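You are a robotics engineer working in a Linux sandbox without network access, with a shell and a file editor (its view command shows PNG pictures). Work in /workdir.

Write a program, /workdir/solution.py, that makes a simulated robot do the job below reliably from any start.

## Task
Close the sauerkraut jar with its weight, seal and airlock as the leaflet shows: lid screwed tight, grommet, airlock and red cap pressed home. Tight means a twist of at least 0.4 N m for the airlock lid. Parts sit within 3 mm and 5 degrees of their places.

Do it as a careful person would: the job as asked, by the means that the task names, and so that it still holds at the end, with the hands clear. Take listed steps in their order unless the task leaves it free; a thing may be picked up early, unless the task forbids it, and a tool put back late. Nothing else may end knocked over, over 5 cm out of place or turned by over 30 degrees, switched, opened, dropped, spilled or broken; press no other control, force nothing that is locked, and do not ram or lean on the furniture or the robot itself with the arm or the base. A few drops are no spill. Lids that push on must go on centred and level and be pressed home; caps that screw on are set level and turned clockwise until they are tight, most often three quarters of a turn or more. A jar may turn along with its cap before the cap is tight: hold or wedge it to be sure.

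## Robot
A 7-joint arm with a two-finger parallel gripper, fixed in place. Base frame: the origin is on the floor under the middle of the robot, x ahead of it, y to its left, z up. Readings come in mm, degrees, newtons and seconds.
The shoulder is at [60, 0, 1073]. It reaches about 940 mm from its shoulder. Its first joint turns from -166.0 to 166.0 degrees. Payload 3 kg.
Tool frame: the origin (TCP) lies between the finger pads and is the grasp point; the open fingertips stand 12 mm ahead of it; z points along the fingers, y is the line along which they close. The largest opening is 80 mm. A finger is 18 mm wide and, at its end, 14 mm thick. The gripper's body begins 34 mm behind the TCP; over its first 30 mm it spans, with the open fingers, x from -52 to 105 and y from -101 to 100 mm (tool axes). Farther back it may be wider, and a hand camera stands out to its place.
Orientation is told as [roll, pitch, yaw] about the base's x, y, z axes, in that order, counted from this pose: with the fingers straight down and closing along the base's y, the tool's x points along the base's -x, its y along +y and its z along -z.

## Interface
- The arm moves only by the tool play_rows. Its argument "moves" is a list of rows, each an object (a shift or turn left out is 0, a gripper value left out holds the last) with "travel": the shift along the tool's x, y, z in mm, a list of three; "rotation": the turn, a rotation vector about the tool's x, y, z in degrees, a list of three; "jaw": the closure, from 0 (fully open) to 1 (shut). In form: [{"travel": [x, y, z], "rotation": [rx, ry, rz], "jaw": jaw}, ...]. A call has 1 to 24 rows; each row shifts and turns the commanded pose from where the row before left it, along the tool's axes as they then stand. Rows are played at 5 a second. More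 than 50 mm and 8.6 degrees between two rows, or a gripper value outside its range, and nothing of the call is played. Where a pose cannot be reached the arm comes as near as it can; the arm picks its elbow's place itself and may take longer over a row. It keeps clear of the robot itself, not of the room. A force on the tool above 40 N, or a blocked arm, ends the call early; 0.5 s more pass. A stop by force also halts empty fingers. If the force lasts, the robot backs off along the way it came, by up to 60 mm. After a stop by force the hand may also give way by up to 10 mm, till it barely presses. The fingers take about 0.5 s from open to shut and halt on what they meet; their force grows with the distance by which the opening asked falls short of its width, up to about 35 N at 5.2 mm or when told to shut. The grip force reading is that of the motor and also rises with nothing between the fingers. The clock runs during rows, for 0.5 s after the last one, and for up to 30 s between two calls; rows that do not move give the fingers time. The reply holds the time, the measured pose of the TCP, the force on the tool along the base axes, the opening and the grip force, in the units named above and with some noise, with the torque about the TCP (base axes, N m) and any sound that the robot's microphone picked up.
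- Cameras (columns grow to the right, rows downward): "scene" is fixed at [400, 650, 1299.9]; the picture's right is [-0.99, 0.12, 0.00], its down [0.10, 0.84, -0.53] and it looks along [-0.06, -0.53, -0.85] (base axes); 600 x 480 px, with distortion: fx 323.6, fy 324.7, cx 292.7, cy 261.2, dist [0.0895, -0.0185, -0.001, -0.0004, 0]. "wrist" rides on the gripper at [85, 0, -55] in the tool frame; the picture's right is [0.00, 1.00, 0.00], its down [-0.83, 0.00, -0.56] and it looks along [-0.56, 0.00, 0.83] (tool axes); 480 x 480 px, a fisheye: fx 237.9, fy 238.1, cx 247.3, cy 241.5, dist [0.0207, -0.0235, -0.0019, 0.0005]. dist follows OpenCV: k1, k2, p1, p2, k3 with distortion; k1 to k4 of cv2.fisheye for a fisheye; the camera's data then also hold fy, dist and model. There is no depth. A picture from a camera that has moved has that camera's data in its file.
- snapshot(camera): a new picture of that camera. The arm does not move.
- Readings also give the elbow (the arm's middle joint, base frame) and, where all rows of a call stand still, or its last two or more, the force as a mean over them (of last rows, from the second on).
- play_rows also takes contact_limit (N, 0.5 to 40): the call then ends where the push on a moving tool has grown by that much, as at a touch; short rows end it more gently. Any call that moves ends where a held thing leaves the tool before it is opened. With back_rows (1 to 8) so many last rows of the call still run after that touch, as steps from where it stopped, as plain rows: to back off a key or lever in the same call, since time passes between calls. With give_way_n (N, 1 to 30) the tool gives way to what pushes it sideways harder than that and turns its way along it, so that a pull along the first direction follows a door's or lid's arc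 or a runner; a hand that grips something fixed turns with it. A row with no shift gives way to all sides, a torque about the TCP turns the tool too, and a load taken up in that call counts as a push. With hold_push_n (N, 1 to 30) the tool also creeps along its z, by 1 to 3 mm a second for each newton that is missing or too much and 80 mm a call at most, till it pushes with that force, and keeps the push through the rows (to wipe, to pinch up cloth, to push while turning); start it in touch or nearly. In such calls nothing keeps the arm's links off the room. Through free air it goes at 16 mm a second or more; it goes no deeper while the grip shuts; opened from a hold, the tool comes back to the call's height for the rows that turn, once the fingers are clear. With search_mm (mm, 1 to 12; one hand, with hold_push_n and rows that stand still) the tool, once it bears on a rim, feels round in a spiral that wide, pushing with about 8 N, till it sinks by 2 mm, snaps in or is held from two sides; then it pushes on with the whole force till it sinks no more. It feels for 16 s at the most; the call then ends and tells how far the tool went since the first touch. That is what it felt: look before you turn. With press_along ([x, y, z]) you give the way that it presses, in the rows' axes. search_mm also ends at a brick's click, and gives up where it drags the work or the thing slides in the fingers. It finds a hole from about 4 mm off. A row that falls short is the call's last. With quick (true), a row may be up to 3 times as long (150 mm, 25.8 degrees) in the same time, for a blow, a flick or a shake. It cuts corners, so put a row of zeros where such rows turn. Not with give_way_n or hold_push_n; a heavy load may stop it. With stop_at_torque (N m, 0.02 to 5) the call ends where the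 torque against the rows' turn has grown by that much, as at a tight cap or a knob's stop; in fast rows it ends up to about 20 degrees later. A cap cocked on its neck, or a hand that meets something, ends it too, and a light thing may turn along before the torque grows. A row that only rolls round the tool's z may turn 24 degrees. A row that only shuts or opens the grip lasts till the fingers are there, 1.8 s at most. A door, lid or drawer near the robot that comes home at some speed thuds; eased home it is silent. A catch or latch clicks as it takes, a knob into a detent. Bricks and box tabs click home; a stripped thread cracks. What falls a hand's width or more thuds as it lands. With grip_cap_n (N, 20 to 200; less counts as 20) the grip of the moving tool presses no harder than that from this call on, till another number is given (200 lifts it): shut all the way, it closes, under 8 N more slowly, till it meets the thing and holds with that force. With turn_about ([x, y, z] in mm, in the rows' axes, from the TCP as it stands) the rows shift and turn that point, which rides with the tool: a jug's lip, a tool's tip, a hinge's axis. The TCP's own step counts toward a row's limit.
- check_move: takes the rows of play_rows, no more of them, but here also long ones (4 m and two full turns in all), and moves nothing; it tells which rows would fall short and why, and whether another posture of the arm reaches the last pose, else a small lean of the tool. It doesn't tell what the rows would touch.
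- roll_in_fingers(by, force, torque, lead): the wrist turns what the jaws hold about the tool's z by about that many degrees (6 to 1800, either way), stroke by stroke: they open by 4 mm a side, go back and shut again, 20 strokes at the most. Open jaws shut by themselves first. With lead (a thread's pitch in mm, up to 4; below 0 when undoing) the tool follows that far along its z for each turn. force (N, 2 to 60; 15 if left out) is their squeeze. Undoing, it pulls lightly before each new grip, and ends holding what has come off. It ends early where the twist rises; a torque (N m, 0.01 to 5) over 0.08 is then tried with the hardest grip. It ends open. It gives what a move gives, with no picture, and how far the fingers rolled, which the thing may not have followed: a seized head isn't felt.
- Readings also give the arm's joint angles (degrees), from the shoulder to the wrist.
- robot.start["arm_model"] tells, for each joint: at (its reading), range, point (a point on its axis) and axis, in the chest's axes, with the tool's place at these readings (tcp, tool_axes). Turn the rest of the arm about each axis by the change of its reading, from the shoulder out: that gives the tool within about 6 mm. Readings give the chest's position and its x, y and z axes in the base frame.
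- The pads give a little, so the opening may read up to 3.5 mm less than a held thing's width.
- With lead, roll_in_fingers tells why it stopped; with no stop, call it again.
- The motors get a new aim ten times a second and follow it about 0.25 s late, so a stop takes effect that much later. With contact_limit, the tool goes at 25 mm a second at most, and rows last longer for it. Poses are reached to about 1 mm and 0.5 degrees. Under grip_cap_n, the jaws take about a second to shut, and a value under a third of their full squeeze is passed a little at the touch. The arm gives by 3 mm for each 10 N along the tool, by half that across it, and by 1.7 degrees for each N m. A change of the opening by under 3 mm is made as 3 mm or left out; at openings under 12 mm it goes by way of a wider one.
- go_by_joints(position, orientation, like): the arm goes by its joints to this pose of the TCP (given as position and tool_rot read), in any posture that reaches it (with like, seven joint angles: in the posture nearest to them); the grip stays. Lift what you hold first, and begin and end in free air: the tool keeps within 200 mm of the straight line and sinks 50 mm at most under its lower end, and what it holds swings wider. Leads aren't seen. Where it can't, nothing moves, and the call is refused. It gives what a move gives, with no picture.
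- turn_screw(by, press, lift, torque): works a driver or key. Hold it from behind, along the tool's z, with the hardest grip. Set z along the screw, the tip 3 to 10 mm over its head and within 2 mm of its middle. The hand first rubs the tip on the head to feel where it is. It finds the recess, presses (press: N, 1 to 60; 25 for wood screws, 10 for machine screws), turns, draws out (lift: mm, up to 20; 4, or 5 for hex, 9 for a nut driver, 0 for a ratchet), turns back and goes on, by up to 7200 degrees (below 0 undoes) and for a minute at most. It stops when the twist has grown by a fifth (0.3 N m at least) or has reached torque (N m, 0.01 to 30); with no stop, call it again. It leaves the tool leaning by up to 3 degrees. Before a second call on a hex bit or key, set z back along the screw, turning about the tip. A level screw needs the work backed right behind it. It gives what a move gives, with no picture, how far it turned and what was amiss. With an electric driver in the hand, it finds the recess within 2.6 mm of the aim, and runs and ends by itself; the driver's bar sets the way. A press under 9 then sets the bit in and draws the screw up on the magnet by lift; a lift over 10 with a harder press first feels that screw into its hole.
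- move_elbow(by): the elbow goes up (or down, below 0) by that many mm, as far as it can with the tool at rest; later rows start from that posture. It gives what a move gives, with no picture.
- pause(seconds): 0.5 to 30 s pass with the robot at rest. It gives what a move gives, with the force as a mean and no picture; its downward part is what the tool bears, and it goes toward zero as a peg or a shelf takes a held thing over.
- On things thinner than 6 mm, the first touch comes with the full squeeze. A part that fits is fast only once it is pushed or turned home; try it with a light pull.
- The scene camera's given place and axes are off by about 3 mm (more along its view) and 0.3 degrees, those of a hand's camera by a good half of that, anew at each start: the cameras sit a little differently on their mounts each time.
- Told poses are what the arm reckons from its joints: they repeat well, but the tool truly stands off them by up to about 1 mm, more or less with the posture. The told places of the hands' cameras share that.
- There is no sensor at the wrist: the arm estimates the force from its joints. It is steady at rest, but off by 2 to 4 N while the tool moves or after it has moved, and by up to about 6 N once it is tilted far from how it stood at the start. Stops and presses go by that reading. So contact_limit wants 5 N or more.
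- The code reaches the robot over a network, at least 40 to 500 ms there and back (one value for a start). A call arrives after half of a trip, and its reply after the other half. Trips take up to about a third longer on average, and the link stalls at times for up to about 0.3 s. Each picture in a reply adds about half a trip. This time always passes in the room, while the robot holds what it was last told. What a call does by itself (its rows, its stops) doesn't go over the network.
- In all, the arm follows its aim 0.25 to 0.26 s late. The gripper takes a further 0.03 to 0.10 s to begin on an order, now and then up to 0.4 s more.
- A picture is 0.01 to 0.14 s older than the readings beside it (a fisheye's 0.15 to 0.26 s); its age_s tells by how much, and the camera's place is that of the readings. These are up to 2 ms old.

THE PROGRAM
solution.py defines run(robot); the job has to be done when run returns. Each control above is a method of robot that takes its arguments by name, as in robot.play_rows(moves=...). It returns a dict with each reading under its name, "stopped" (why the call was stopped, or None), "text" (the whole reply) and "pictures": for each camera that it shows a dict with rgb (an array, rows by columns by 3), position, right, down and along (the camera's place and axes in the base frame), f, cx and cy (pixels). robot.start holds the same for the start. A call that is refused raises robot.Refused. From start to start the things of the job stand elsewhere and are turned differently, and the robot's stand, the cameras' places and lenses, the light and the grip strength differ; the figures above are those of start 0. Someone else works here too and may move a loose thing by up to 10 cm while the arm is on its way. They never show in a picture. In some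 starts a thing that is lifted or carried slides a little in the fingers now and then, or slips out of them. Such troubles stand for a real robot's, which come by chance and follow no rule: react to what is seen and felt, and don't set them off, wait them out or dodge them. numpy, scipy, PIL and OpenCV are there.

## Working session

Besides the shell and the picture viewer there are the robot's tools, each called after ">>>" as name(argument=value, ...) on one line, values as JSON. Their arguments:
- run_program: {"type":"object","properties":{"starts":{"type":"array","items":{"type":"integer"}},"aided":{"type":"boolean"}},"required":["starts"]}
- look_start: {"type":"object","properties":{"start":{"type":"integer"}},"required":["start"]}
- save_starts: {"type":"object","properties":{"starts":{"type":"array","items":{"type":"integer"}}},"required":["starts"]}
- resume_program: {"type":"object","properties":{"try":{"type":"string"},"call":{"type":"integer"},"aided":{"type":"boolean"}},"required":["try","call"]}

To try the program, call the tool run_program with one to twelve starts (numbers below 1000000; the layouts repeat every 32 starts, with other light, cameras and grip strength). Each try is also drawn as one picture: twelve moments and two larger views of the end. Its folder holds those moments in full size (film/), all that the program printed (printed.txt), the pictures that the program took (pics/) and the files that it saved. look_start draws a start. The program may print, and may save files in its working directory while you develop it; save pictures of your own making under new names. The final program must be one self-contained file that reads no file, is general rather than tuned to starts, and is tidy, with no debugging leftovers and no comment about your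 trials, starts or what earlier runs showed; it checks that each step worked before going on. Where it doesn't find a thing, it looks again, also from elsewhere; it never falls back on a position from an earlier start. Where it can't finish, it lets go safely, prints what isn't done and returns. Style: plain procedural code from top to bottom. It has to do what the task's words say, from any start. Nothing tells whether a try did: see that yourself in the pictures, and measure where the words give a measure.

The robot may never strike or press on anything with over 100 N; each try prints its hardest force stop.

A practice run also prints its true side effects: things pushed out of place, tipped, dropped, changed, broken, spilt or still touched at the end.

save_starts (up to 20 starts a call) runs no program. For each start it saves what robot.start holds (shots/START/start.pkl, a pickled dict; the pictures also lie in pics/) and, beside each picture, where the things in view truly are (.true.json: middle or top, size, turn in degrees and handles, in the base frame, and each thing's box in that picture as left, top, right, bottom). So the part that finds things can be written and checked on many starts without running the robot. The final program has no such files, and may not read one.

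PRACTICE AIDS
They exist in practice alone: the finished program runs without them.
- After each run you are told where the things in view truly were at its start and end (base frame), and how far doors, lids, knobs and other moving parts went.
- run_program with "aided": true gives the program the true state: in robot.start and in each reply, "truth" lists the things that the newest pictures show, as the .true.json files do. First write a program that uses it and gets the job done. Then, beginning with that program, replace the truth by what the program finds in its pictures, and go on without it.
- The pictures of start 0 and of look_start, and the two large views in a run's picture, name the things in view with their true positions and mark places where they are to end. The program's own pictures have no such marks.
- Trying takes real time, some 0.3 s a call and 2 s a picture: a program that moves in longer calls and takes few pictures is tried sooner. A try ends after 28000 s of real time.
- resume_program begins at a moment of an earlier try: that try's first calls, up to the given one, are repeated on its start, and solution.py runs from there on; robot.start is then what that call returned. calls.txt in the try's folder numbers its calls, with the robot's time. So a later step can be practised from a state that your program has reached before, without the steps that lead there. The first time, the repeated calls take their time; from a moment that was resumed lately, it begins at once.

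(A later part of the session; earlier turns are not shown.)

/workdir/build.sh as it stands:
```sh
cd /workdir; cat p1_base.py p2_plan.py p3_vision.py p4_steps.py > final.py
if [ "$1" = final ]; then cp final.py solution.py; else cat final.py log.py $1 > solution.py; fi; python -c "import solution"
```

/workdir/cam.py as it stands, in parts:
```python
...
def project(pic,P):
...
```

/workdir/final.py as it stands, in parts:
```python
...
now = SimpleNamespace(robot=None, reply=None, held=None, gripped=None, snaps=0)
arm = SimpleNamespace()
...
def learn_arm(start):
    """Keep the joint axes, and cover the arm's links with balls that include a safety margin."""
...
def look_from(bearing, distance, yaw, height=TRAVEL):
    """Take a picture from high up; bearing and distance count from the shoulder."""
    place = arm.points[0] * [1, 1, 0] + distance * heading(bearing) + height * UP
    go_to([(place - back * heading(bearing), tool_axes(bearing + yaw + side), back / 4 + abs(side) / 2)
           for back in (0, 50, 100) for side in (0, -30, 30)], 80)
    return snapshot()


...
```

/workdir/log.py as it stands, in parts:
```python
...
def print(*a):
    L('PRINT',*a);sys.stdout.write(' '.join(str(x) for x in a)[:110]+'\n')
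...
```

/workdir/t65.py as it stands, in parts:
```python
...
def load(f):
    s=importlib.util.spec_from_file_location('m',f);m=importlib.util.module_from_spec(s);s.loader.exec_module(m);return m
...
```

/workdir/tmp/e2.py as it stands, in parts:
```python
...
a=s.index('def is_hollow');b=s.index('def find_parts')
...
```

View /workdir/runs/063_start41006/film.png

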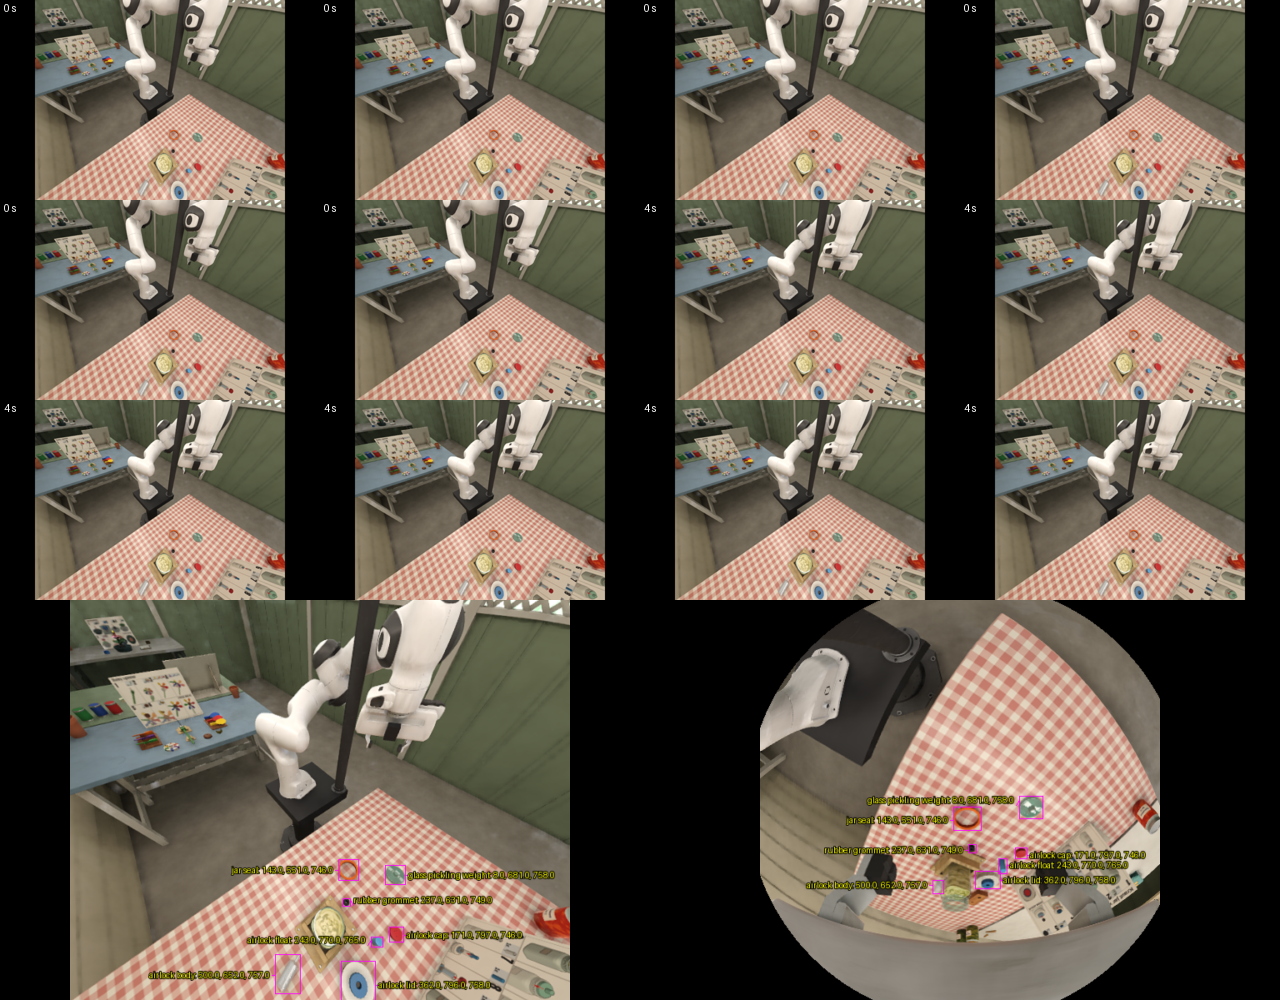

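```bash
cd /workdir && cat > ex8.py <<'E'

_act3=act
def act(call,**a):
    try:r=_act3(call,**a)
    except now.robot.Refused as e:
        sys.stdout.write(f'REFUSED {call} {a} {e}\n'[:600]+'\n');raise
    sys.stdout.write(f"{call} {len(a.get('moves',[]))} {r['text'][:900]}\n");return r
def run(robot):
    now.robot, now.reply = robot, robot.start
    learn_arm(robot.start)
    sys.stdout.write(robot.start['text'][:600]+'\n'+str({k:v for k,v in robot.start['pictures']['scene'].items() if k=='position'})+'\n')
    try:look_from(90,480,0,1150)
    except Trouble as e:print(e)
E
sh build.sh ex8.py; python - <<'E'
import pickle,glob,numpy as np
for s in list(range(40))+[41006]:
    d=pickle.load(open(f'/workdir/shots/{s}/start.pkl','rb'))
    print(s,np.round(d['position']),np.round(d['tool_rot']),np.round(d['joint angles']),np.round(d['pictures']['scene']['position']),np.round(d['chest position']))
E
```

```text
0 [ 277.  466. 1054.] [-0.  0.  0.] [ 64.  -4.   2. 126.   0.  58.  65.] [ 400.  650. 1300.] [   0.    0. 1073.]
1 [ 358. -193. 1124.] [-0.  0.  0.] [-28. -37.  -4. 146.  -2.  71. -31.] [ 220.  650. 1300.] [   0.   -0. 1073.]
2 [ 237.  412. 1092.] [0. 0. 0.] [ 67. -18.   0. 135.   0.  63.  67.] [ 400.  500. 1460.] [   0.    0. 1073.]
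3 [ 488.    8. 1087.] [0. 0. 0.] [  1. -21.   0. 139.   0.  63.   1.] [  50. -500. 1300.] [   0.    0. 1073.]
4 [ 342.  170. 1124.] [0. 0. 0.] [ 28. -42.   3. 149.   2.  73.  29.] [ 400. -650. 1460.] [   0.    0. 1073.]
5 [ 429. -107. 1101.] [0. 0. 0.] [-15. -30.  -1. 144.  -0.  66. -16.] [  50.  650. 1460.] [   0.   -0. 1073.]
6 [ 402.  -26. 1041.] [ 0.  0. -0.] [ -3. -35.  -1. 157.  -1.  58.  -4.] [  50. -500. 1300.] [   0.   -0. 1073.]
7 [ 375.  326. 1126.] [0. 0. 0.] [ 45. -18.   0. 130.   0.  68.  46.] [ 400.  650. 1300.] [   0.   -0. 1073.]
8 [ 371.  313. 1127.] [0. 0. 0.] [ 45. -21.   0. 132.   0.  68.  45.] [  50.  500. 1300.] [   0.    0. 1073.]
9 [ 364. -171. 1122.] [ 0.  0. -0.] [-27. -38.  -2. 147.  -2.  71. -28.] [ 400.  500. 1460.] [  -0.   -0. 1073.]
10 [-102.  506. 1147.] [0. 0. 0.] [ 64.  -7.  42. 114.   5.  72. 104.] [ 400.  650. 1460.] [   0.   -0. 1073.]
11 [ 108.  362. 1136.] [0. 0. 0.] [ 77. -35.   4. 142.   3.  73.  80.] [  50.  500. 1460.] [  -0.    0. 1073.]
12 [ 418. -183. 1103.] [ 0.  0. -0.] [-24. -27.  -3. 141.  -1.  66. -26.] [  50.  500. 1300.] [  -0.    0. 1073.]
13 [ 480.   17. 1082.] [0. 0. 0.] [  2. -23.   0. 141.   0.  62.   2.] [ 400.  650. 1460.] [   0.   -0. 1073.]
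14 [ -43.  450. 1069.] [0. 0. 0.] [ 53. -21.  47. 134.  18.  62.  89.] [ 400.  500. 1460.] [  -0.    0. 1073.]
15 [ 322.  405. 1143.] [0. 0. 0.] [ 56. -14.   1. 123.   0.  71.  57.] [ 400.  650. 1460.] [   0.    0. 1073.]
16 [ 417.  -60. 1057.] [0. 0. 0.] [ -9. -33.  -1. 152.  -0.  60.  -9.] [  50.  500. 1460.] [   0.    0. 1073.]
17 [ 359. -116. 1141.] [0. 0. 0.] [ -4. -45. -13. 147. -10.  78. -11.] [ 400. -500. 1460.] [   0.    0. 1073.]
18 [ 445.  218. 1060.] [ 0. -0.  0.] [ 29. -18.   1. 139.   0.  58.  29.] [  50.  500. 1300.] [   0.   -0. 1073.]
19 [ 330.  452. 1084.] [0. 0. 0.] [ 59.  -4.   0. 122.   0.  63.  59.] [ 400.  650. 1300.] [   0.    0. 1073.]
20 [ 442.   77. 1121.] [ 0.  0. -0.] [ 10. -30.   1. 141.   1.  69.  11.] [ 220.  650. 1460.] [   0.   -0. 1073.]
21 [ 390.  129. 1068.] [ 0. -0.  0.] [ 25. -35.  -4. 152.  -2.  62.  23.] [ 400.  500. 1460.] [   0.   -0. 1073.]
22 [ 280.  484. 1118.] [0. 0. 0.] [ 64.  -4.   2. 117.   0.  68.  65.] [ 400.  650. 1300.] [  -0.    0. 1073.]
23 [  99.  493. 1124.] [0. 0. 0.] [ 71. -12.  14. 123.   3.  68.  83.] [ 400.  650. 1460.] [  -0.   -0. 1073.]
24 [ 210.  394. 1118.] [0. 0. 0.] [ 69. -24.   1. 136.   0.  68.  69.] [ 220. -500. 1460.] [   0.   -0. 1073.]
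25 [ 436.  146. 1133.] [0. 0. 0.] [ 21. -28.   0. 137.   0.  70.  21.] [ 400.  500. 1460.] [  -0.    0. 1073.]
26 [ 522. -128. 1045.] [0. 0. 0.] [ 15. -11. -30. 134.  -7.  56. -10.] [ 400.  649. 1459.] [  -0.   -0. 1073.]
27 [ 275.  435. 1059.] [0. 0. 0.] [ 63. -10.   0. 132.   0.  58.  64.] [ 400.  500. 1300.] [  -0.   -0. 1073.]
28 [ 437.   83. 1109.] [0. 0. 0.] [ 11. -30.   1. 143.   1.  67.  12.] [ 400. -500. 1460.] [   0.    0. 1073.]
29 [ 124.  466. 1149.] [0. 0. 0.] [ 76. -16.   5. 125.   2.  72.  81.] [ 220.  650. 1460.] [   0.    0. 1073.]
30 [ 388.  134. 1073.] [0. 0. 0.] [ 26. -35.  -4. 152.  -2.  63.  24.] [ 400. -500. 1460.] [  -0.   -0. 1073.]
31 [ 419.   51. 1096.] [ 0. -0. -0.] [  7. -35.   1. 148.   0.  66.   8.] [  50.  500. 1300.] [   0.    0. 1073.]
32 [ 403.   80. 1148.] [ 0.  0. -0.] [ 10. -38.   2. 142.   1.  75.  12.] [ 400.  650. 1460.] [   0.   -0. 1073.]
33 [ 442.   38. 1095.] [0. 0. 0.] [  5. -30.   0. 145.   0.  65.   5.] [  50.  650. 1460.] [   0.   -0. 1073.]
34 [ 101.  455. 1148.] [0. 0. 0.] [ 72. -19.  12. 127.   4.  72.  81.] [ 400. -500. 1460.] [  -0.   -0. 1073.]
35 [ 453. -174. 1057.] [0. 0. 0.] [  2. -21. -25. 141. -10.  59. -16.] [  50. -500. 1300.] [  -0.   -0. 1073.]
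36 [ 367.  131. 1102.] [ 0.  0. -0.] [ 36. -41. -11. 151.  -8.  70.  30.] [ 400. -500. 1460.] [  -0.    0. 1073.]
37 [ 398. -127. 1073.] [-0.  0.  0.] [-19. -34.  -1. 151.  -1.  63. -20.] [ 220.  500. 1300.] [  -0.    0. 1073.]
38 [ 423.   52. 1053.] [0. 0. 0.] [  8. -31.   0. 152.   0.  59.   8.] [  50. -500. 1300.] [  -0.   -0. 1073.]
39 [ 392.  291. 1109.] [ 0.  0. -0.] [ 41. -20.   0. 134.   0.  66.  41.] [ 400.  650. 1300.] [   0.    0. 1073.]
41006 [-176.  346. 1141.] [ 0.  0. -0.] [ 66. -40.  47. 133.  28.  78. 100.] [ 400.  650. 1460.] [  -0.    0. 1073.]
```

>>> run_program(starts=[41006], aided=true)

```text
start 41006: the program ran to its end; ended at 4 s after 9 calls; force stops 0; side effects: none; picture: runs/065_start41006/film.png
truly, at the start (base frame, mm): glass pickling weight middle [8.0, 681.0, 758.0], turned -169.0 degrees; jar seal middle [143.0, 551.0, 746.0], turned -59.0 degrees; airlock float middle [243.0, 770.0, 765.0], turned -74.0 degrees; airlock lid middle [362.0, 796.0, 758.0], turned 176.0 degrees; rubber grommet middle [237.0, 631.0, 749.0], turned -41.0 degrees; airlock body middle [500.0, 652.0, 757.0], turned -166.0 degrees; airlock cap middle [171.0, 797.0, 746.0], turned -91.0 degrees
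truly, at the end (base frame, mm): glass pickling weight middle [8.0, 681.0, 758.0], turned -169.0 degrees; jar seal middle [143.0, 551.0, 746.0], turned -59.0 degrees; airlock float middle [243.0, 770.0, 765.0], turned -74.0 degrees; airlock lid middle [362.0, 796.0, 758.0], turned 176.0 degrees; rubber grommet middle [237.0, 631.0, 749.0], turned -41.0 degrees; airlock body middle [500.0, 652.0, 757.0], turned -166.0 degrees; airlock cap middle [171.0, 797.0, 746.0], turned -91.0 degrees
 1.0, 0.0], [0.0, 0.0, 1.0]]
REFUSED go_by_joints {'position': [59.900000000000105, 480.1, 1151.0], 'orientation': [0.0, 0.0, 89.99999999999999], 'like': [90.00589186804642, -14.387468971877501, 0.0060298976996861755, 122.62146842879785, -0.005490396486384794, 71.76845107945478, 0.006460285545750867]} it found no way there; nothing moved

REFUSED go_by_joints {'position': [59.900000000000105, 480.1, 1151.0], 'orientation': [0.0, 0.0, 89.99999999999999], 'like': [46.00737049170641, -19.0482436424248, 39.08113613820772, 122.32285899620297, 12.41582641751766, 73.06388097342209, -10.157964126684744]} it found no way there; nothing moved

REFUSED go_by_joints {'position': [59.900000000000105, 480.1, 1151.0], 'orientation': [0.0, 0.0, 89.99999999999999], 'like': [134.00245336092, -19.050498358123086, -39.06838220842715, 122.32703765488807, -12.427071037305009, 73.06519985112703, 10.170209070217233]} it found no way there; nothing moved

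REFUSED go_by_joints {'position': [59.90000000000009, 430.1, 1151.0], 'orientation': [0.0, 0.0, 89.99999999999999], 'like': [90.00480584950796, -23.25867091087168, 0.007507134284677546, 130.9510628085996, -0.0030732249807261017, 72.31005836178956, 0.005592706770415938]} it found no way there; nothing moved

REFUSED go_by_joints {'position': [59.90000000000009, 430.1, 1151.0], 'orientation': [0.0, 0.0, 89.99999999999999], 'like': [46.589044904829805, -29.824548617761454, 36.39087420219152, 130.31475955721731, 17.76931405041536, 75.16686025384145, -15.514627702834847]} it found no way there; nothing moved

REFUSED go_by_joints {'position': [59.900000000000105, 480.1, 1151.0], 'orientation': [0.0, 0.0, 59.99999999999999], 'like': [90.00669351254521, -14.381262297888574, 0.006547618594357747, 122.61523482314985, -0.00515841427065461, 71.76849853495968, 30.00765974816556]} it found no way there; nothing moved

REFUSED go_by_joints {'position': [59.90000000000009, 430.1, 1151.0], 'orientation': [0.0, 0.0, 89.99999999999999], 'like': [133.41932184790576, -29.823085579018738, -36.37695944344949, 130.31879037869757, -17.77391863332069, 75.16734084378037, 15.523639513907392]} it found no way there; nothing moved

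REFUSED go_by_joints {'position': [59.900000000000105, 480.1, 1151.0], 'orientation': [0.0, 0.0, 119.99999999999999], 'like': [90.0038691887853, -14.391842167098838, 0.004869771366768089, 122.62588221943885, -0.005953698609394451, 71.76829876120782, -29.996541273918663]} it found no way there; nothing moved

there is no clear way
```

```bash
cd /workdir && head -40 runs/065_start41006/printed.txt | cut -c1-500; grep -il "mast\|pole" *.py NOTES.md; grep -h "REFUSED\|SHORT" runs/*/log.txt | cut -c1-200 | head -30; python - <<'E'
import pickle
d=pickle.load(open('/workdir/shots/41006/start.pkl','rb'))
print([k for k in d]); print(d['arm_model'])
E
```

```text
clock: 0.0
position: [-175.8, 345.5, 1141.1]
tool_rot: [0.2, 0.1, -0.2]
ft_force: [0.0, 0.0, 0.0]
torque: [0.0, 0.0, 0.0]
opening: 80.0
finger_force: 0.1
joint angles: [66.3, -39.8, 46.6, 132.6, 28.4, 78.5, 99.6]
elbow: [-58.9, -121.1, 1352.0]
chest position: [-0.1, 0.1, 1073.2]
chest axes: [[1.0, 0.0, 0.0], [0.0, 1.0, 0.0], [0.0, 0.0, 1.0]]
{'position': array([ 400. ,  650. , 1459.9])}
play_rows 12 clock: 3.0
position: [-87.2, 395.7, 1144.9]
tool_rot: [0.1, 0.1, 33.8]
ft_force: [0.6, 0.3, 0.2]
torque: [-0.06, 0.04, -0.06]
opening: 80.0
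finger_force: 0.1
joint angles: [17.6, -75.6, 55.4, 127.0, 56.6, 106.9, 27.2]
elbow: [-240.9, -23.9, 1197.2]
out of reach, approached as far as the arm can: row 5 (row 5: the arm would meet the robot's body; short by 11.0 mm and 4.0 degrees)
joints allow a turn about the tool's z of: [100.0, 0.0]
chest position: [-0.1, 0.1, 1073.2]
chest axes: [[1.0, -0.0001, 0.0], [0.0001, 1.0, 0.0], [0.0, 0.0, 1.0]]
REFUSED go_by_joints {'position': [59.900000000000105, 480.1, 1151.0], 'orientation': [0.0, 0.0, 89.99999999999999], 'like': [90.00589186804642, -14.387468971877501, 0.0060298976996861755, 122.62146842879785, -0.005490396486384794, 71.76845107945478, 0.006460285545750867]} it found no way there; nothing moved

REFUSED go_by_joints {'position': [59.900000000000105, 480.1, 1151.0], 'orientation': [0.0, 0.0, 89.99999999999999], 'like': [46.00737049170641, -19.0482436424248, 39.08113613820772, 122.32285899620297, 12.41582641751766, 73.06388097342209, -10.157964126684744]} it found no way there; nothing moved

REFUSED go_by_joints {'position': [59.900000000000105, 480.1, 1151.0], 'orientation': [0.0, 0.0, 89.99999999999999], 'like': [134.00245336092, -19.050498358123086, -39.06838220842715, 122.32703765488807, -12.427071037305009, 73.06519985112703, 10.170209070217233]} it found no way there; nothing moved

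REFUSED go_by_joints {'position': [59.90000000000009, 430.1, 1151.0], 'orientation': [0.0, 0.0, 89.99999999999999], 'like': [90.00480584950796, -23.25867091087168, 0.007507134284677546, 130.9510628085996, -0.0030732249807261017, 72.31005836178956, 0.005592706770415938]} it found no way there; nothing moved

REFUSED go_by_joints {'position': [59.90000000000009, 430.1, 1151.0], 'orientation': [0.0, 0.0, 89.99999999999999], 'like': [46.589044904829805, -29.824548617761454, 36.39087420219152, 130.31475955721731, 17.76931405041536, 75.16686025384145, -15.514627702834847]} it found no way there; nothing moved

REFUSED go_by_joints {'position': [59.900000000000105, 480.1, 1151.0], 'orientation': [0.0, 0.0, 59.99999999999999], 'like': [90.00669351254521, -14.381262297888574, 0.006547618594357747, 122.61523482314985, -0.00515841427065461, 71.76849853495968, 30.00765974816556]} it found no way there; nothing moved

REFUSED go_by_joints {'position': [59.90000000000009, 430.1, 1151.0], 'orientation': [0.0, 0.0, 89.99999999999999], 'like': [133.41932184790576, -29.823085579018738, -36.37695944344949, 130.31879037869757, -17.77391863332069, 75.16734084378037, 15.523639513907392]} it found no way there; nothing moved

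REFUSED go_by_joints {'position': [59.900000000000105, 480.1, 1151.0], 'orientation': [0.0, 0.0, 119.99999999999999], 'like': [90.0038691887853, -14.391842167098838, 0.004869771366768089, 122.62588221943885, -0.005953698609394451, 71.76829876120782, -29.996541273918663]} it found no way there; nothing moved
ex6.py
[546 823s]  SHORT [ 594.9 299.4 1094. ] [594.2, 299.3, 1099.5] [85.1, 87.4, -117.4, 95.0, 84.5, 117.0, 118.6]
[136 265s]  SHORT [ 595.8 199.7 1023.5] [594.9, 199.3, 1099.4] [75.9, 98.2, -126.1, 103.9, 89.9, 126.9, 118.4]
[19 27s]  SHORT [ 338. 622. 1100.] [335.2, 623.5, 1103.9] [64.9, 23.3, 1.5, 81.6, -0.3, 75.0, 0.1]
[289 454s]  SHORT [ 694.8  -0.5 1052. ] [694.4, -0.8, 1099.3] [-53.8, 84.7, 114.9, 89.7, -83.8, 114.6, -208.8]
[53 96s]  SHORT [232.8 489.4 870.2] [232.7, 488.0, 1098.6] [163.8, -49.6, -73.7, 118.2, -47.6, 83.3, -208.5]
[147 255s]  SHORT [ 547.9 -247.3 869.3] [545.7, -246.9, 1091.0] [93.0, -98.9, -55.3, 109.9, -86.4, 125.3, -208.7]
[167 313s]  SHORT [ 598.7 -197.4 868.8] [598.6, -196.3, 1098.2] [-74.9, 98.7, 126.4, 103.6, -90.9, 127.3, -208.5]
[91 160s]  SHORT [644.4  0.3 995. ] [645.3, 1.5, 1099.6] [58.7, 90.3, -119.7, 101.1, 84.1, 118.9, 118.8]
[54 84s]  SHORT [470.2 452.4 870.1] [469.8, 452.8, 1099.2] [-5.0, 93.3, 122.5, 95.6, -90.6, 122.6, -208.6]
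[413 638s]  SHORT [ 594.7 300. 1094. ] [594.7, 300.4, 1099.2] [82.0, 92.8, -122.1, 94.8, 90.3, 122.1, 118.8]
[270 437s]  SHORT [809.6 194.7 859.4] [763.6, 183.7, 1097.5] [50.8, 79.7, -110.3, 60.1, 90.7, 112.7, 118.8]
[328 531s]  SHORT [ 595.1  50. 1052. ] [594.5, 50.2, 1099.9] [124.9, -98.2, -54.5, 110.6, -85.2, 125.9, -208.7]
[91 157s]  SHORT [595.5 150.9 995. ] [594.5, 150.5, 1099.0] [73.2, 98.8, -126.1, 107.0, 88.0, 126.8, 118.6]
[233 378s]  SHORT [739.  76. 859.8] [739.4, 75.6, 1095.3] [-38.9, 83.9, 114.1, 76.6, -89.3, 114.6, -208.5]
[414 696s]  SHORT [ 490.9 420.8 1094. ] [490.3, 419.9, 1099.5] [-9.2, 94.1, 123.2, 97.3, -90.2, 123.7, -208.8]
[485 853s]  SHORT [772.7 248.5 857. ] [747.9, 239.6, 1098.1] [-16.9, 79.0, 109.3, 59.8, -89.8, 112.1, -208.8]
[118 220s] REFUSED go_by_joints it found no way there; nothing moved
[290 490s] REFUSED go_by_joints it found no way there; nothing moved
[222 448s]  SHORT [352.5 645.8 962.5] [352.1, 644.6, 957.6] [70.2, 34.7, -5.8, 85.6, 3.8, 60.2, 38.3]
[19 28s]  SHORT [ 638.  -2. 1100.] [638.8, -4.0, 1105.6] [-0.8, 4.0, 0.5, 108.5, -0.2, 67.5, 0.1]
[295 1166s]  SHORT [ 522.4 -322.7 1100. ] [520.0, -323.5, 1095.7] [-31.2, 1.8, -4.1, 112.5, 0.7, 66.1, 54.7]
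[263 1356s]  SHORT [ 623.  31.8 1100. ] [625.8, 34.7, 1096.9] [7.5, 2.1, -4.1, 112.0, 0.4, 65.7, 62.7]
[1 3s]  SHORT [ 59.9 480.1 1151. ] [-87.2, 395.7, 1144.9] [17.6, -75.6, 55.4, 127.0, 56.6, 106.9, 27.2]
[2 3s] REFUSED go_by_joints it found no way there; nothing moved
[3 3s] REFUSED go_by_joints it found no way there; nothing moved
[4 3s] REFUSED go_by_joints it found no way there; nothing moved
[5 3s] REFUSED go_by_joints it found no way there; nothing moved
[6 3s] REFUSED go_by_joints it found no way there; nothing moved
[7 3s] REFUSED go_by_joints it found no way there; nothing moved
[8 3s] REFUSED go_by_joints it found no way there; nothing moved
['stopped', 'text', 'clock', 'position', 'tool_rot', 'ft_force', 'torque', 'opening', 'finger_force', 'joint angles', 'elbow', 'chest position', 'chest axes', 'pictures', 'arm_model']
{'at': [66.31, -39.81, 46.63, 132.59, 28.38, 78.47, 99.56], 'range': [[-164.0, 164.0], [-99.0, 99.0], [-164.0, 164.0], [6.0, 174.0], [-164.0, 164.0], [-33.0, 179.0], [-209.0, 119.0]], 'point': [[60.0, 0.0, 0.0], [60.0, 0.0, 0.0], [-21.3, -185.3, 242.7], [-58.7, -121.3, 279.0], [-161.1, 257.8, 274.9], [-161.1, 257.8, 274.9], [-175.6, 345.1, 168.2]], 'axis': [[0.0, 0.0, 1.0], [-0.9157, 0.4019, 0.0], [-0.2573, -0.5863, 0.7681], [-0.8532, -0.2354, -0.4655], [-0.1599, 0.9674, -0.1962], [-0.9866, -0.1629, 0.0008], [-0.0014, 0.0036, -1.0]], 'slides': [False, False, False, False, False, False, False], 'tcp': [-175.7, 345.4, 68.2], 'tool_axes': [[-1.0, 0.0033, 0.0014], [0.0033, 1.0, 0.0036], [-0.0014, 0.0036, -1.0]]}
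```

```bash
cd /workdir && python - <<'E'
from PIL import Image
W=Image.new('RGB',(1800,960))
for k,s in enumerate([41006,14,10,3,4,0]):
    W.paste(Image.open(f'shots/{s}/pics/000_scene.png').convert('RGB'),(600*(k%3),480*(k//3)))
W.save('tmp/m.png')
E
cat cam.py | head -40
```

```text
import numpy as np, cv2, pickle, json
def load(f):
    if f.endswith('.pkl'):
        r=pickle.load(open(f,'rb')); return list(r['pictures'].values())[-1]
    p=json.load(open(f[:-4]+'.json')); p['rgb']=cv2.imread(f)[...,::-1].copy()
    for k in('position','right','down','along','dist'):p[k]=np.array(p[k],float)
    return p
def project(pic,P):
    d=np.asarray(P,float)-pic['position']
    x,y,z=d@pic['right'],d@pic['down'],d@pic['along'];k=pic['dist']
    if pic['model']=='fisheye':
        r=np.maximum(np.hypot(x,y),1e-9);t=np.arctan2(r,z);t2=t*t
        s=t*(1+t2*(k[0]+t2*(k[1]+t2*(k[2]+t2*k[3]))))/r;u,v=x*s,y*s
    else:
        x,y=x/z,y/z;r2=x*x+y*y;s=1+r2*(k[0]+r2*(k[1]+r2*k[4]))
        u=x*s+2*k[2]*x*y+k[3]*(r2+2*x*x);v=y*s+k[2]*(r2+2*y*y)+2*k[3]*x*y
    return np.stack([pic['cx']+pic['f']*u,pic['cy']+pic['fy']*v],-1)
def plane(pic,c,ex,ey,w,h,res):
    a,b=np.meshgrid((np.arange(int(w/res))+.5)*res-w/2,(np.arange(int(h/res))+.5)*res-h/2)
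    uv=project(pic,np.array(c)+a[...,None]*np.array(ex)+b[...,None]*np.array(ey)).astype(np.float32)
    return cv2.remap(pic['rgb'],uv[...,0],uv[...,1],cv2.INTER_CUBIC)[...,::-1]
def aimed(p,c,w,n=520):
    c=np.array(c,float);d=c-p['position'];D=np.linalg.norm(d);d/=D
    ex=np.cross(d,[0,0,1]);ex/=np.linalg.norm(ex);ey=np.cross(d,ex)
    im=plane(p,c,ex,ey,w,w,w/n).copy()
    def to(P):
        v=np.asarray(P,float)-p['position'];k=D/(v@d)*n/w
        return np.stack([v@ex*k+n/2-.5,v@ey*k+n/2-.5],-1)
    return im,to
def ringpts(c,r,h,axis=(0,0,1),half=0,n=72):
    a=np.array(axis,float);u=np.cross(a,[0,1,0] if abs(a[2])>.9 else [0,0,1]);u/=np.linalg.norm(u);v=np.cross(a,u)
    t=(np.arange(n)+.5)*2*np.pi/n
    return np.array(c,float)+h*a+(r*np.cos(t)+half*np.sign(np.cos(t)))[:,None]*u+(r*np.sin(t)+half*np.sign(np.sin(t)))[:,None]*v
def draw(im,uv,col=(0,255,0)):
    cv2.polylines(im,[(uv*16).astype(np.int32)],True,col,1,cv2.LINE_AA,4)
```

View /workdir/tmp/m.png

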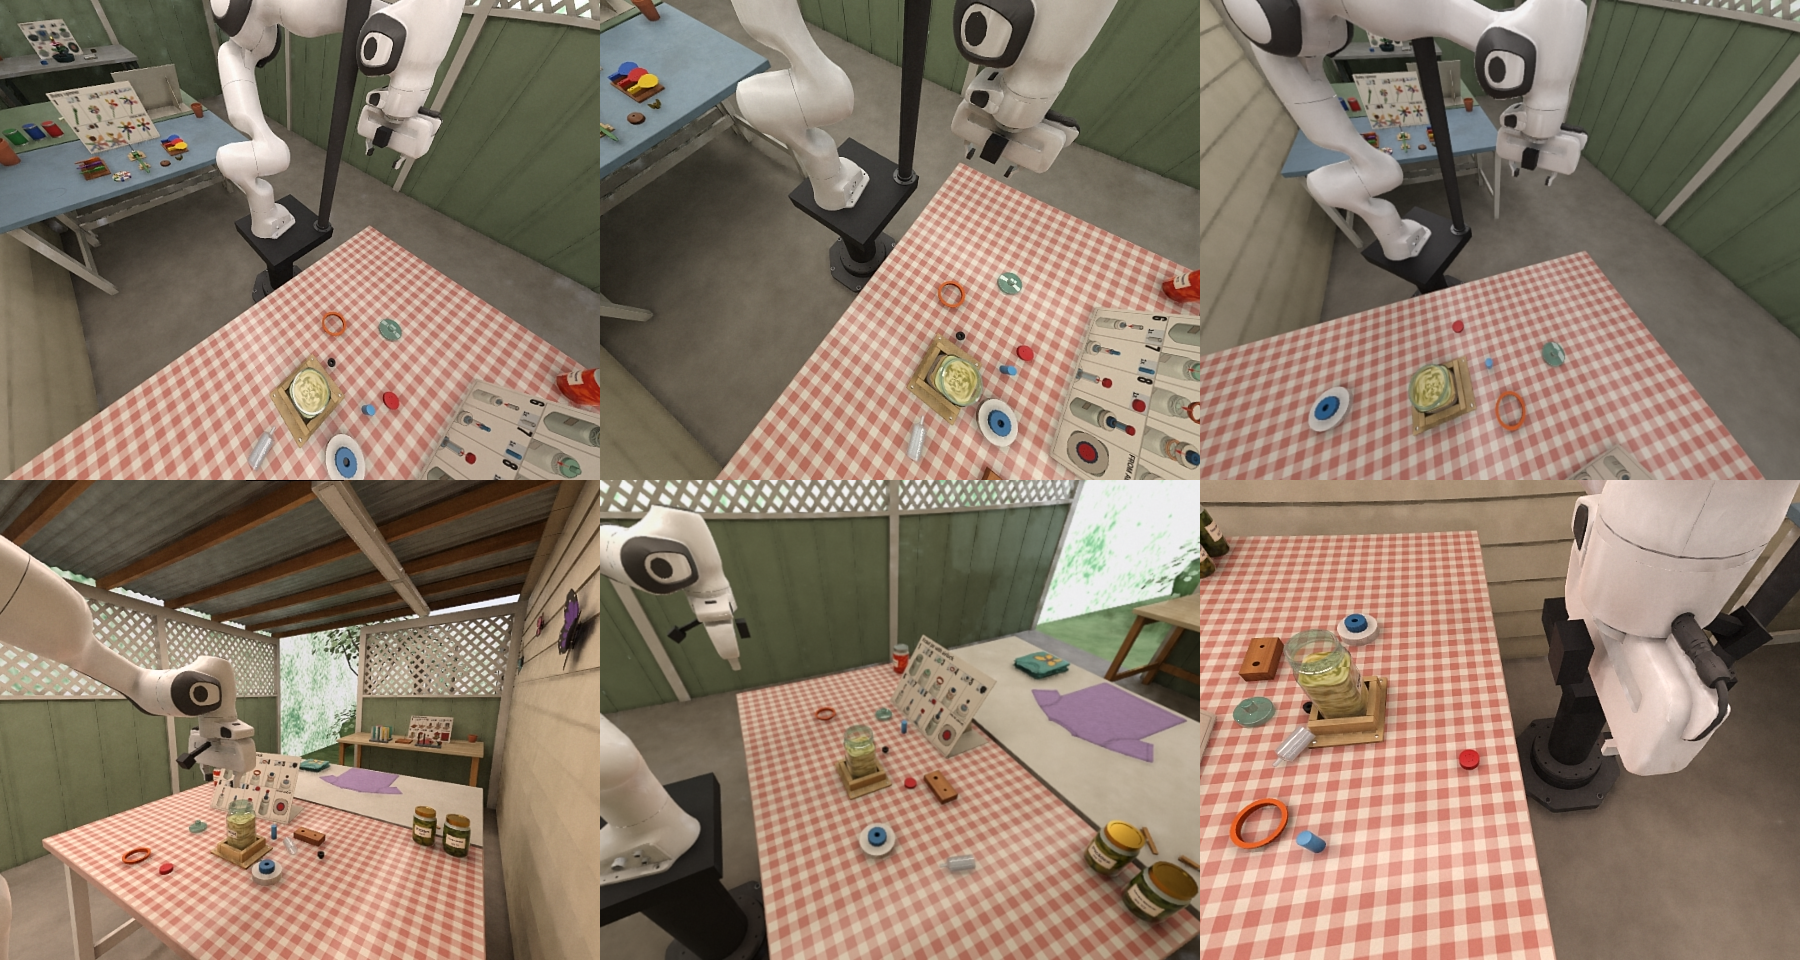

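>>> save_starts(starts=[50030,50062,50094,50126,50158,50190,50222,50254,50286,50318,50026,50058,50090,50122,50154,50186,50218,50250,50282,50314])

```text
shots/50030: start.pkl, pics/000_scene.true.json, pics/000_wrist.true.json
shots/50062: start.pkl, pics/000_scene.true.json, pics/000_wrist.true.json
shots/50094: start.pkl, pics/000_scene.true.json, pics/000_wrist.true.json
shots/50126: start.pkl, pics/000_scene.true.json, pics/000_wrist.true.json
shots/50158: start.pkl, pics/000_scene.true.json, pics/000_wrist.true.json
shots/50190: start.pkl, pics/000_scene.true.json, pics/000_wrist.true.json
shots/50222: start.pkl, pics/000_scene.true.json, pics/000_wrist.true.json
shots/50254: start.pkl, pics/000_scene.true.json, pics/000_wrist.true.json
shots/50286: start.pkl, pics/000_scene.true.json, pics/000_wrist.true.json
shots/50318: start.pkl, pics/000_scene.true.json, pics/000_wrist.true.json
shots/50026: start.pkl, pics/000_scene.true.json, pics/000_wrist.true.json
shots/50058: start.pkl, pics/000_scene.true.json, pics/000_wrist.true.json
shots/50090: start.pkl, pics/000_scene.true.json, pics/000_wrist.true.json
shots/50122: start.pkl, pics/000_scene.true.json, pics/000_wrist.true.json
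shots/50154: start.pkl, pics/000_scene.true.json, pics/000_wrist.true.json
shots/50186: start.pkl, pics/000_scene.true.json, pics/000_wrist.true.json
shots/50218: start.pkl, pics/000_scene.true.json, pics/000_wrist.true.json
shots/50250: start.pkl, pics/000_scene.true.json, pics/000_wrist.true.json
shots/50282: start.pkl, pics/000_scene.true.json, pics/000_wrist.true.json
shots/50314: start.pkl, pics/000_scene.true.json, pics/000_wrist.true.json
```

```bash
cd /workdir && cat > t66.py <<'E'
import pickle,numpy as np,cv2
from cam import *
def ray(p,u,v):
    K=np.array([[p['f'],0,p['cx']],[0,p['fy'],p['cy']],[0,0,1]])
    x,y=cv2.undistortPoints(np.array([[[u,v]]],float),K,np.array(p['dist'],float))[0,0]
    return x*np.array(p['right'])+y*np.array(p['down'])+np.array(p['along'])
for s,u,v in((41006,323,228),(14,305,178),(10,257,231)):
    p=pickle.load(open(f'shots/{s}/start.pkl','rb'))['pictures']['scene']
    r=ray(p,u,v);print(s,p['position']+r*(745-p['position'][2])/r[2])
E
python t66.py; python - <<'E'
import pickle,glob,numpy as np
for f in sorted(glob.glob('/workdir/shots/5????/start.pkl'),key=lambda f:int(f.split('/')[-2])%32):
    s=int(f.split('/')[-2]);d=pickle.load(open(f,'rb'));p=np.array(d['position'])
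    print(s,s%32,np.round(p),round(np.degrees(np.arctan2(p[1],p[0]-60))),np.round(d['joint angles']),np.round(d['elbow']),np.round(d['pictures']['scene']['position']))
E
```

```text
41006 [-161.29656158  182.90820158  745.        ]
14 [-154.32256671  174.52835582  745.        ]
10 [-143.33189363  173.02192665  745.        ]
50282 10 [ 278.  477. 1075.] 65 [ 64.  -4.   2. 123.   0.  61.  65.] [  85.   55. 1394.] [ 400.  650. 1460.]
50250 10 [ 230.  435. 1096.] 69 [ 68. -15.   0. 131.   0.  64.  69.] [ 5.9e+01 -1.0e+00  1.4e+03] [ 400.  650. 1460.]
50314 10 [ 139.  435. 1067.] 80 [ 78. -18.   1. 138.   0.  59.  79.] [  55.  -18. 1399.] [  50.  650. 1300.]
50058 10 [ 183.  451. 1100.] 75 [ 74. -15.   0. 131.   0.  64.  74.] [ 5.9e+01 -1.0e+00  1.4e+03] [ 220.  650. 1300.]
50154 10 [  16.  430. 1081.] 96 [ 59. -25.  34. 138.  16.  64.  84.] [ -16.  -36. 1388.] [ 400.  650. 1460.]
50026 10 [ 204.  511. 1080.] 74 [ 74.  -3.   0. 121.   0.  62.  74.] [  77.   62. 1393.] [ 220.  650. 1300.]
50186 10 [ 172.  347. 1131.] 72 [ 70. -35.   2. 143.   1.  72.  71.] [  18. -106. 1379.] [ 220.  650. 1460.]
50090 10 [ 175.  353. 1065.] 72 [ 72. -31.   0. 150.   0.  61.  72.] [  30.  -87. 1386.] [  50.  650. 1300.]
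50218 10 [  92.  382. 1082.] 85 [ 75. -30.   9. 146.   5.  64.  81.] [  24.  -81. 1387.] [ 400.  650. 1460.]
50122 10 [ 302.  471. 1114.] 63 [ 61.  -5.   2. 118.   0.  67.  63.] [  85.   50. 1395.] [  50.  650. 1300.]
50030 14 [ -44.  483. 1106.] 102 [ 40. -21.  57. 125.  19.  68.  88.] [ -38.    9. 1384.] [ 400.  650. 1460.]
50190 14 [ -76.  435. 1110.] 107 [ 76. -20.  28. 132.  10.  67.  99.] [  13.  -30. 1395.] [ 400.  500. 1460.]
50222 14 [ 274.  488. 1146.] 66 [ 66.  -5.   1. 113.   0.  72.  66.] [  82.   50. 1395.] [ 400.  650. 1460.]
50254 14 [ 103.  368. 1138.] 83 [ 76. -34.   6. 141.   4.  73.  80.] [  24. -104. 1380.] [ 400.  500. 1460.]
50126 14 [ 142.  505. 1117.] 81 [ 77.  -8.   3. 121.   0.  67.  80.] [  64.   37. 1397.] [ 220.  650. 1460.]
50158 14 [ 138.  470. 1071.] 81 [ 77. -12.   3. 132.   1.  60.  80.] [  59.   15. 1399.] [ 220.  650. 1460.]
50286 14 [  78.  456. 1135.] 88 [ 66. -19.  19. 128.   7.  70.  82.] [  22.  -17. 1397.] [ 220.  650. 1460.]
50062 14 [ -64.  484. 1050.] 104 [ 31. -20.  69. 129.  22.  60.  88.] [ -49.   24. 1380.] [ 400.  650. 1460.]
50094 14 [ 327.  357. 1083.] 53 [ 56. -18.  -3. 136.  -1.  62.  54.] [  53.  -18. 1399.] [ 400.  650. 1460.]
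50318 14 [ 410.  259. 1045.] 37 [ 35. -18.   1. 142.   0.  56.  36.] [  45.   -8. 1399.] [ 220.  650. 1460.]
```

```bash
cd /workdir && cat > t67.py <<'E'
import pickle,numpy as np,cv2,sys
from cam import *
import final as m
tiles=[]
for s in (41006,50190,50062,50314,50122,50286):
    d=pickle.load(open(f'shots/{s}/start.pkl','rb'));p=d['pictures']['scene']
    for k in('position','right','down','along','dist'):p[k]=np.array(p[k],float)
    p.setdefault('model','pin')
    im=p['rgb'][...,::-1].copy()
    for z in range(740,1500,40):
        u=project(p,[-150,175,z]);cv2.circle(im,tuple(u.astype(int)),2,(0,255,0),-1)
    m.learn_arm(d)
    for l,c,r in m.arm.balls:
        u=project(p,c);cv2.circle(im,tuple(u.astype(int)),3,(0,0,255),-1)
    print(s,[int(np.hypot(*(c[:2]-[-150,175]))-r+10) for l,c,r in m.arm.balls])
    tiles.append(im)
cv2.imwrite('tmp/m.png',np.vstack([np.hstack(tiles[:3]),np.hstack(tiles[3:])]))
E
python t67.py
```

```text
41006 [254, 251, 160, 103, 59, 48, 46, 44, 62, 39, 34, 79, 122, 122, 122]
50190 [226, 184, 111, 77, 43, 17, 25, 63, 108, 121, 145, 182, 221, 221, 221]
50062 [146, 107, 28, 18, 21, 45, 88, 130, 172, 174, 187, 230, 272, 272, 272]Traceback (most recent call last):
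  File "/workdir/t67.py", line 11, in <module>
    u=project(p,[-150,175,z]);cv2.circle(im,tuple(u.astype(int)),2,(0,255,0),-1)
                              ~~~~~~~~~~^^^^^^^^^^^^^^^^^^^^^^^^^^^^^^^^^^^^^^^^
cv2.error: OpenCV(4.12.0) :-1: error: (-5:Bad argument) in function 'circle'
> Overload resolution failed:
>  - Can't parse 'center'. Sequence item with index 0 has a wrong type
>  - Can't parse 'center'. Sequence item with index 0 has a wrong type
```

View /workdir/tmp/m.png

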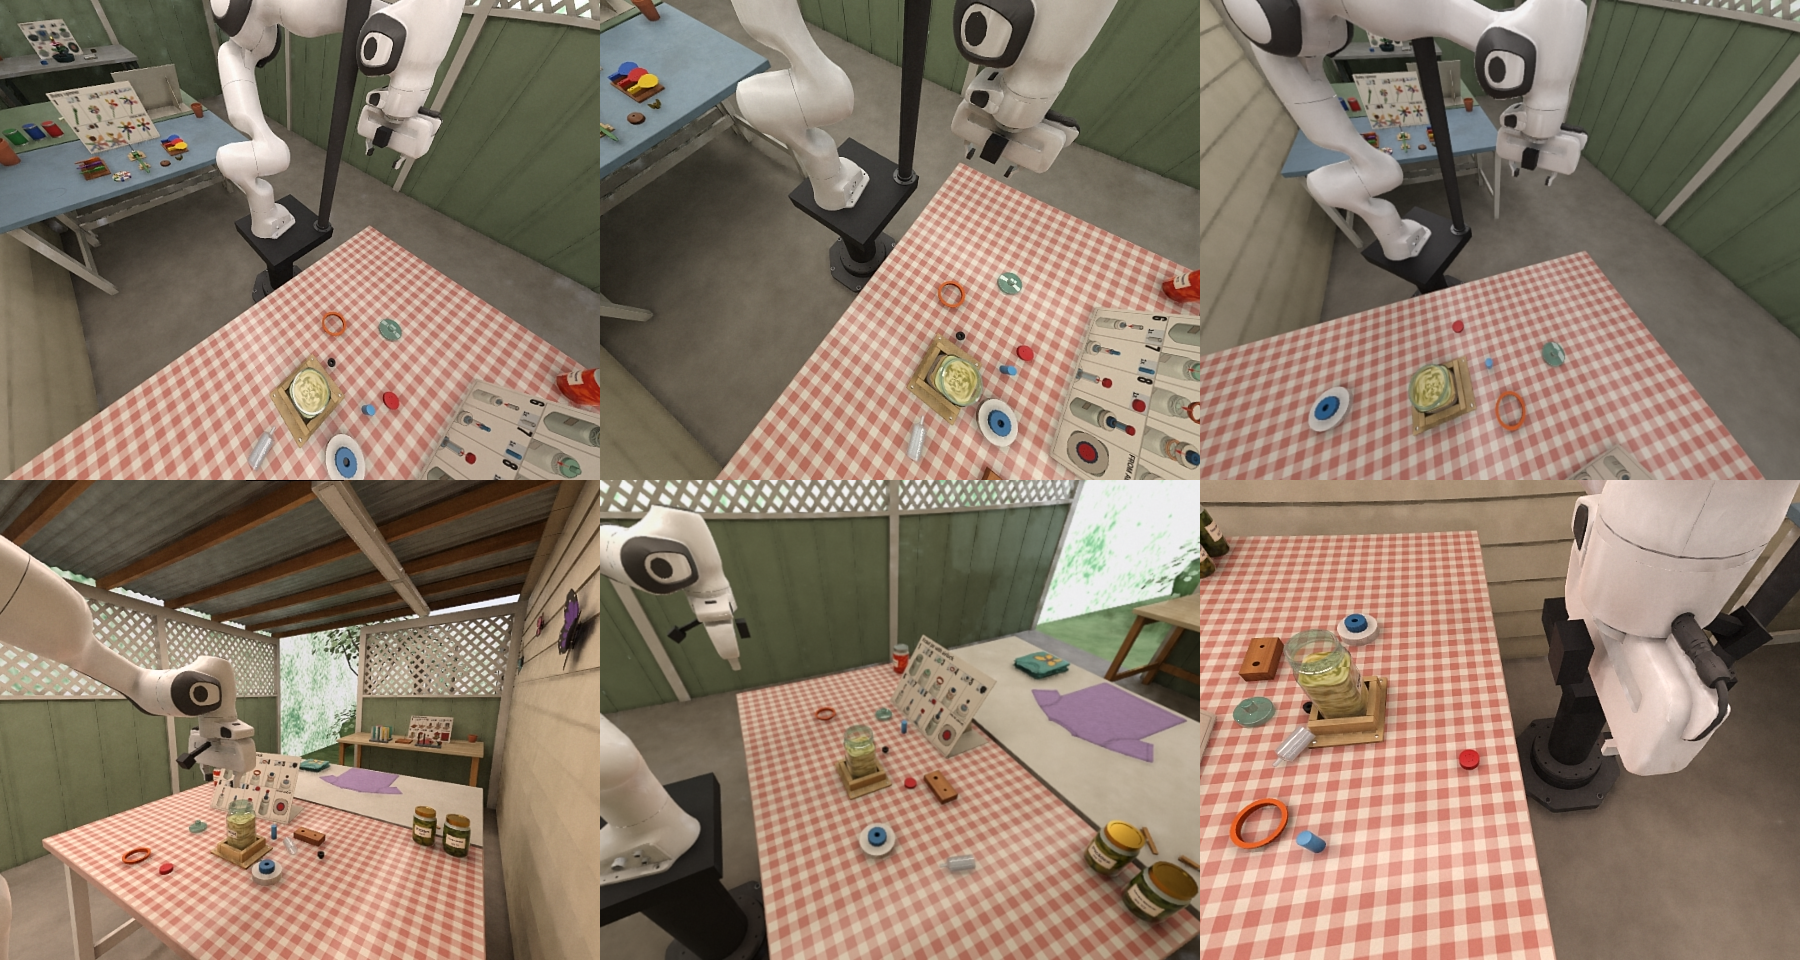

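```bash
cd /workdir && sed -i 's/tuple(u.astype(int))/tuple(int(v) for v in np.clip(u,-999,1999))/g' t67.py && python t67.py
```

```text
41006 [254, 251, 160, 103, 59, 48, 46, 44, 62, 39, 34, 79, 122, 122, 122]
50190 [226, 184, 111, 77, 43, 17, 25, 63, 108, 121, 145, 182, 221, 221, 221]
50062 [146, 107, 28, 18, 21, 45, 88, 130, 172, 174, 187, 230, 272, 272, 272]
50314 [264, 180, 180, 178, 167, 157, 162, 184, 218, 243, 274, 306, 339, 339, 339]
50122 [256, 156, 223, 248, 262, 274, 297, 332, 373, 392, 417, 454, 491, 491, 491]
50286 [237, 164, 140, 130, 117, 108, 120, 152, 194, 214, 241, 277, 313, 313, 313]
```

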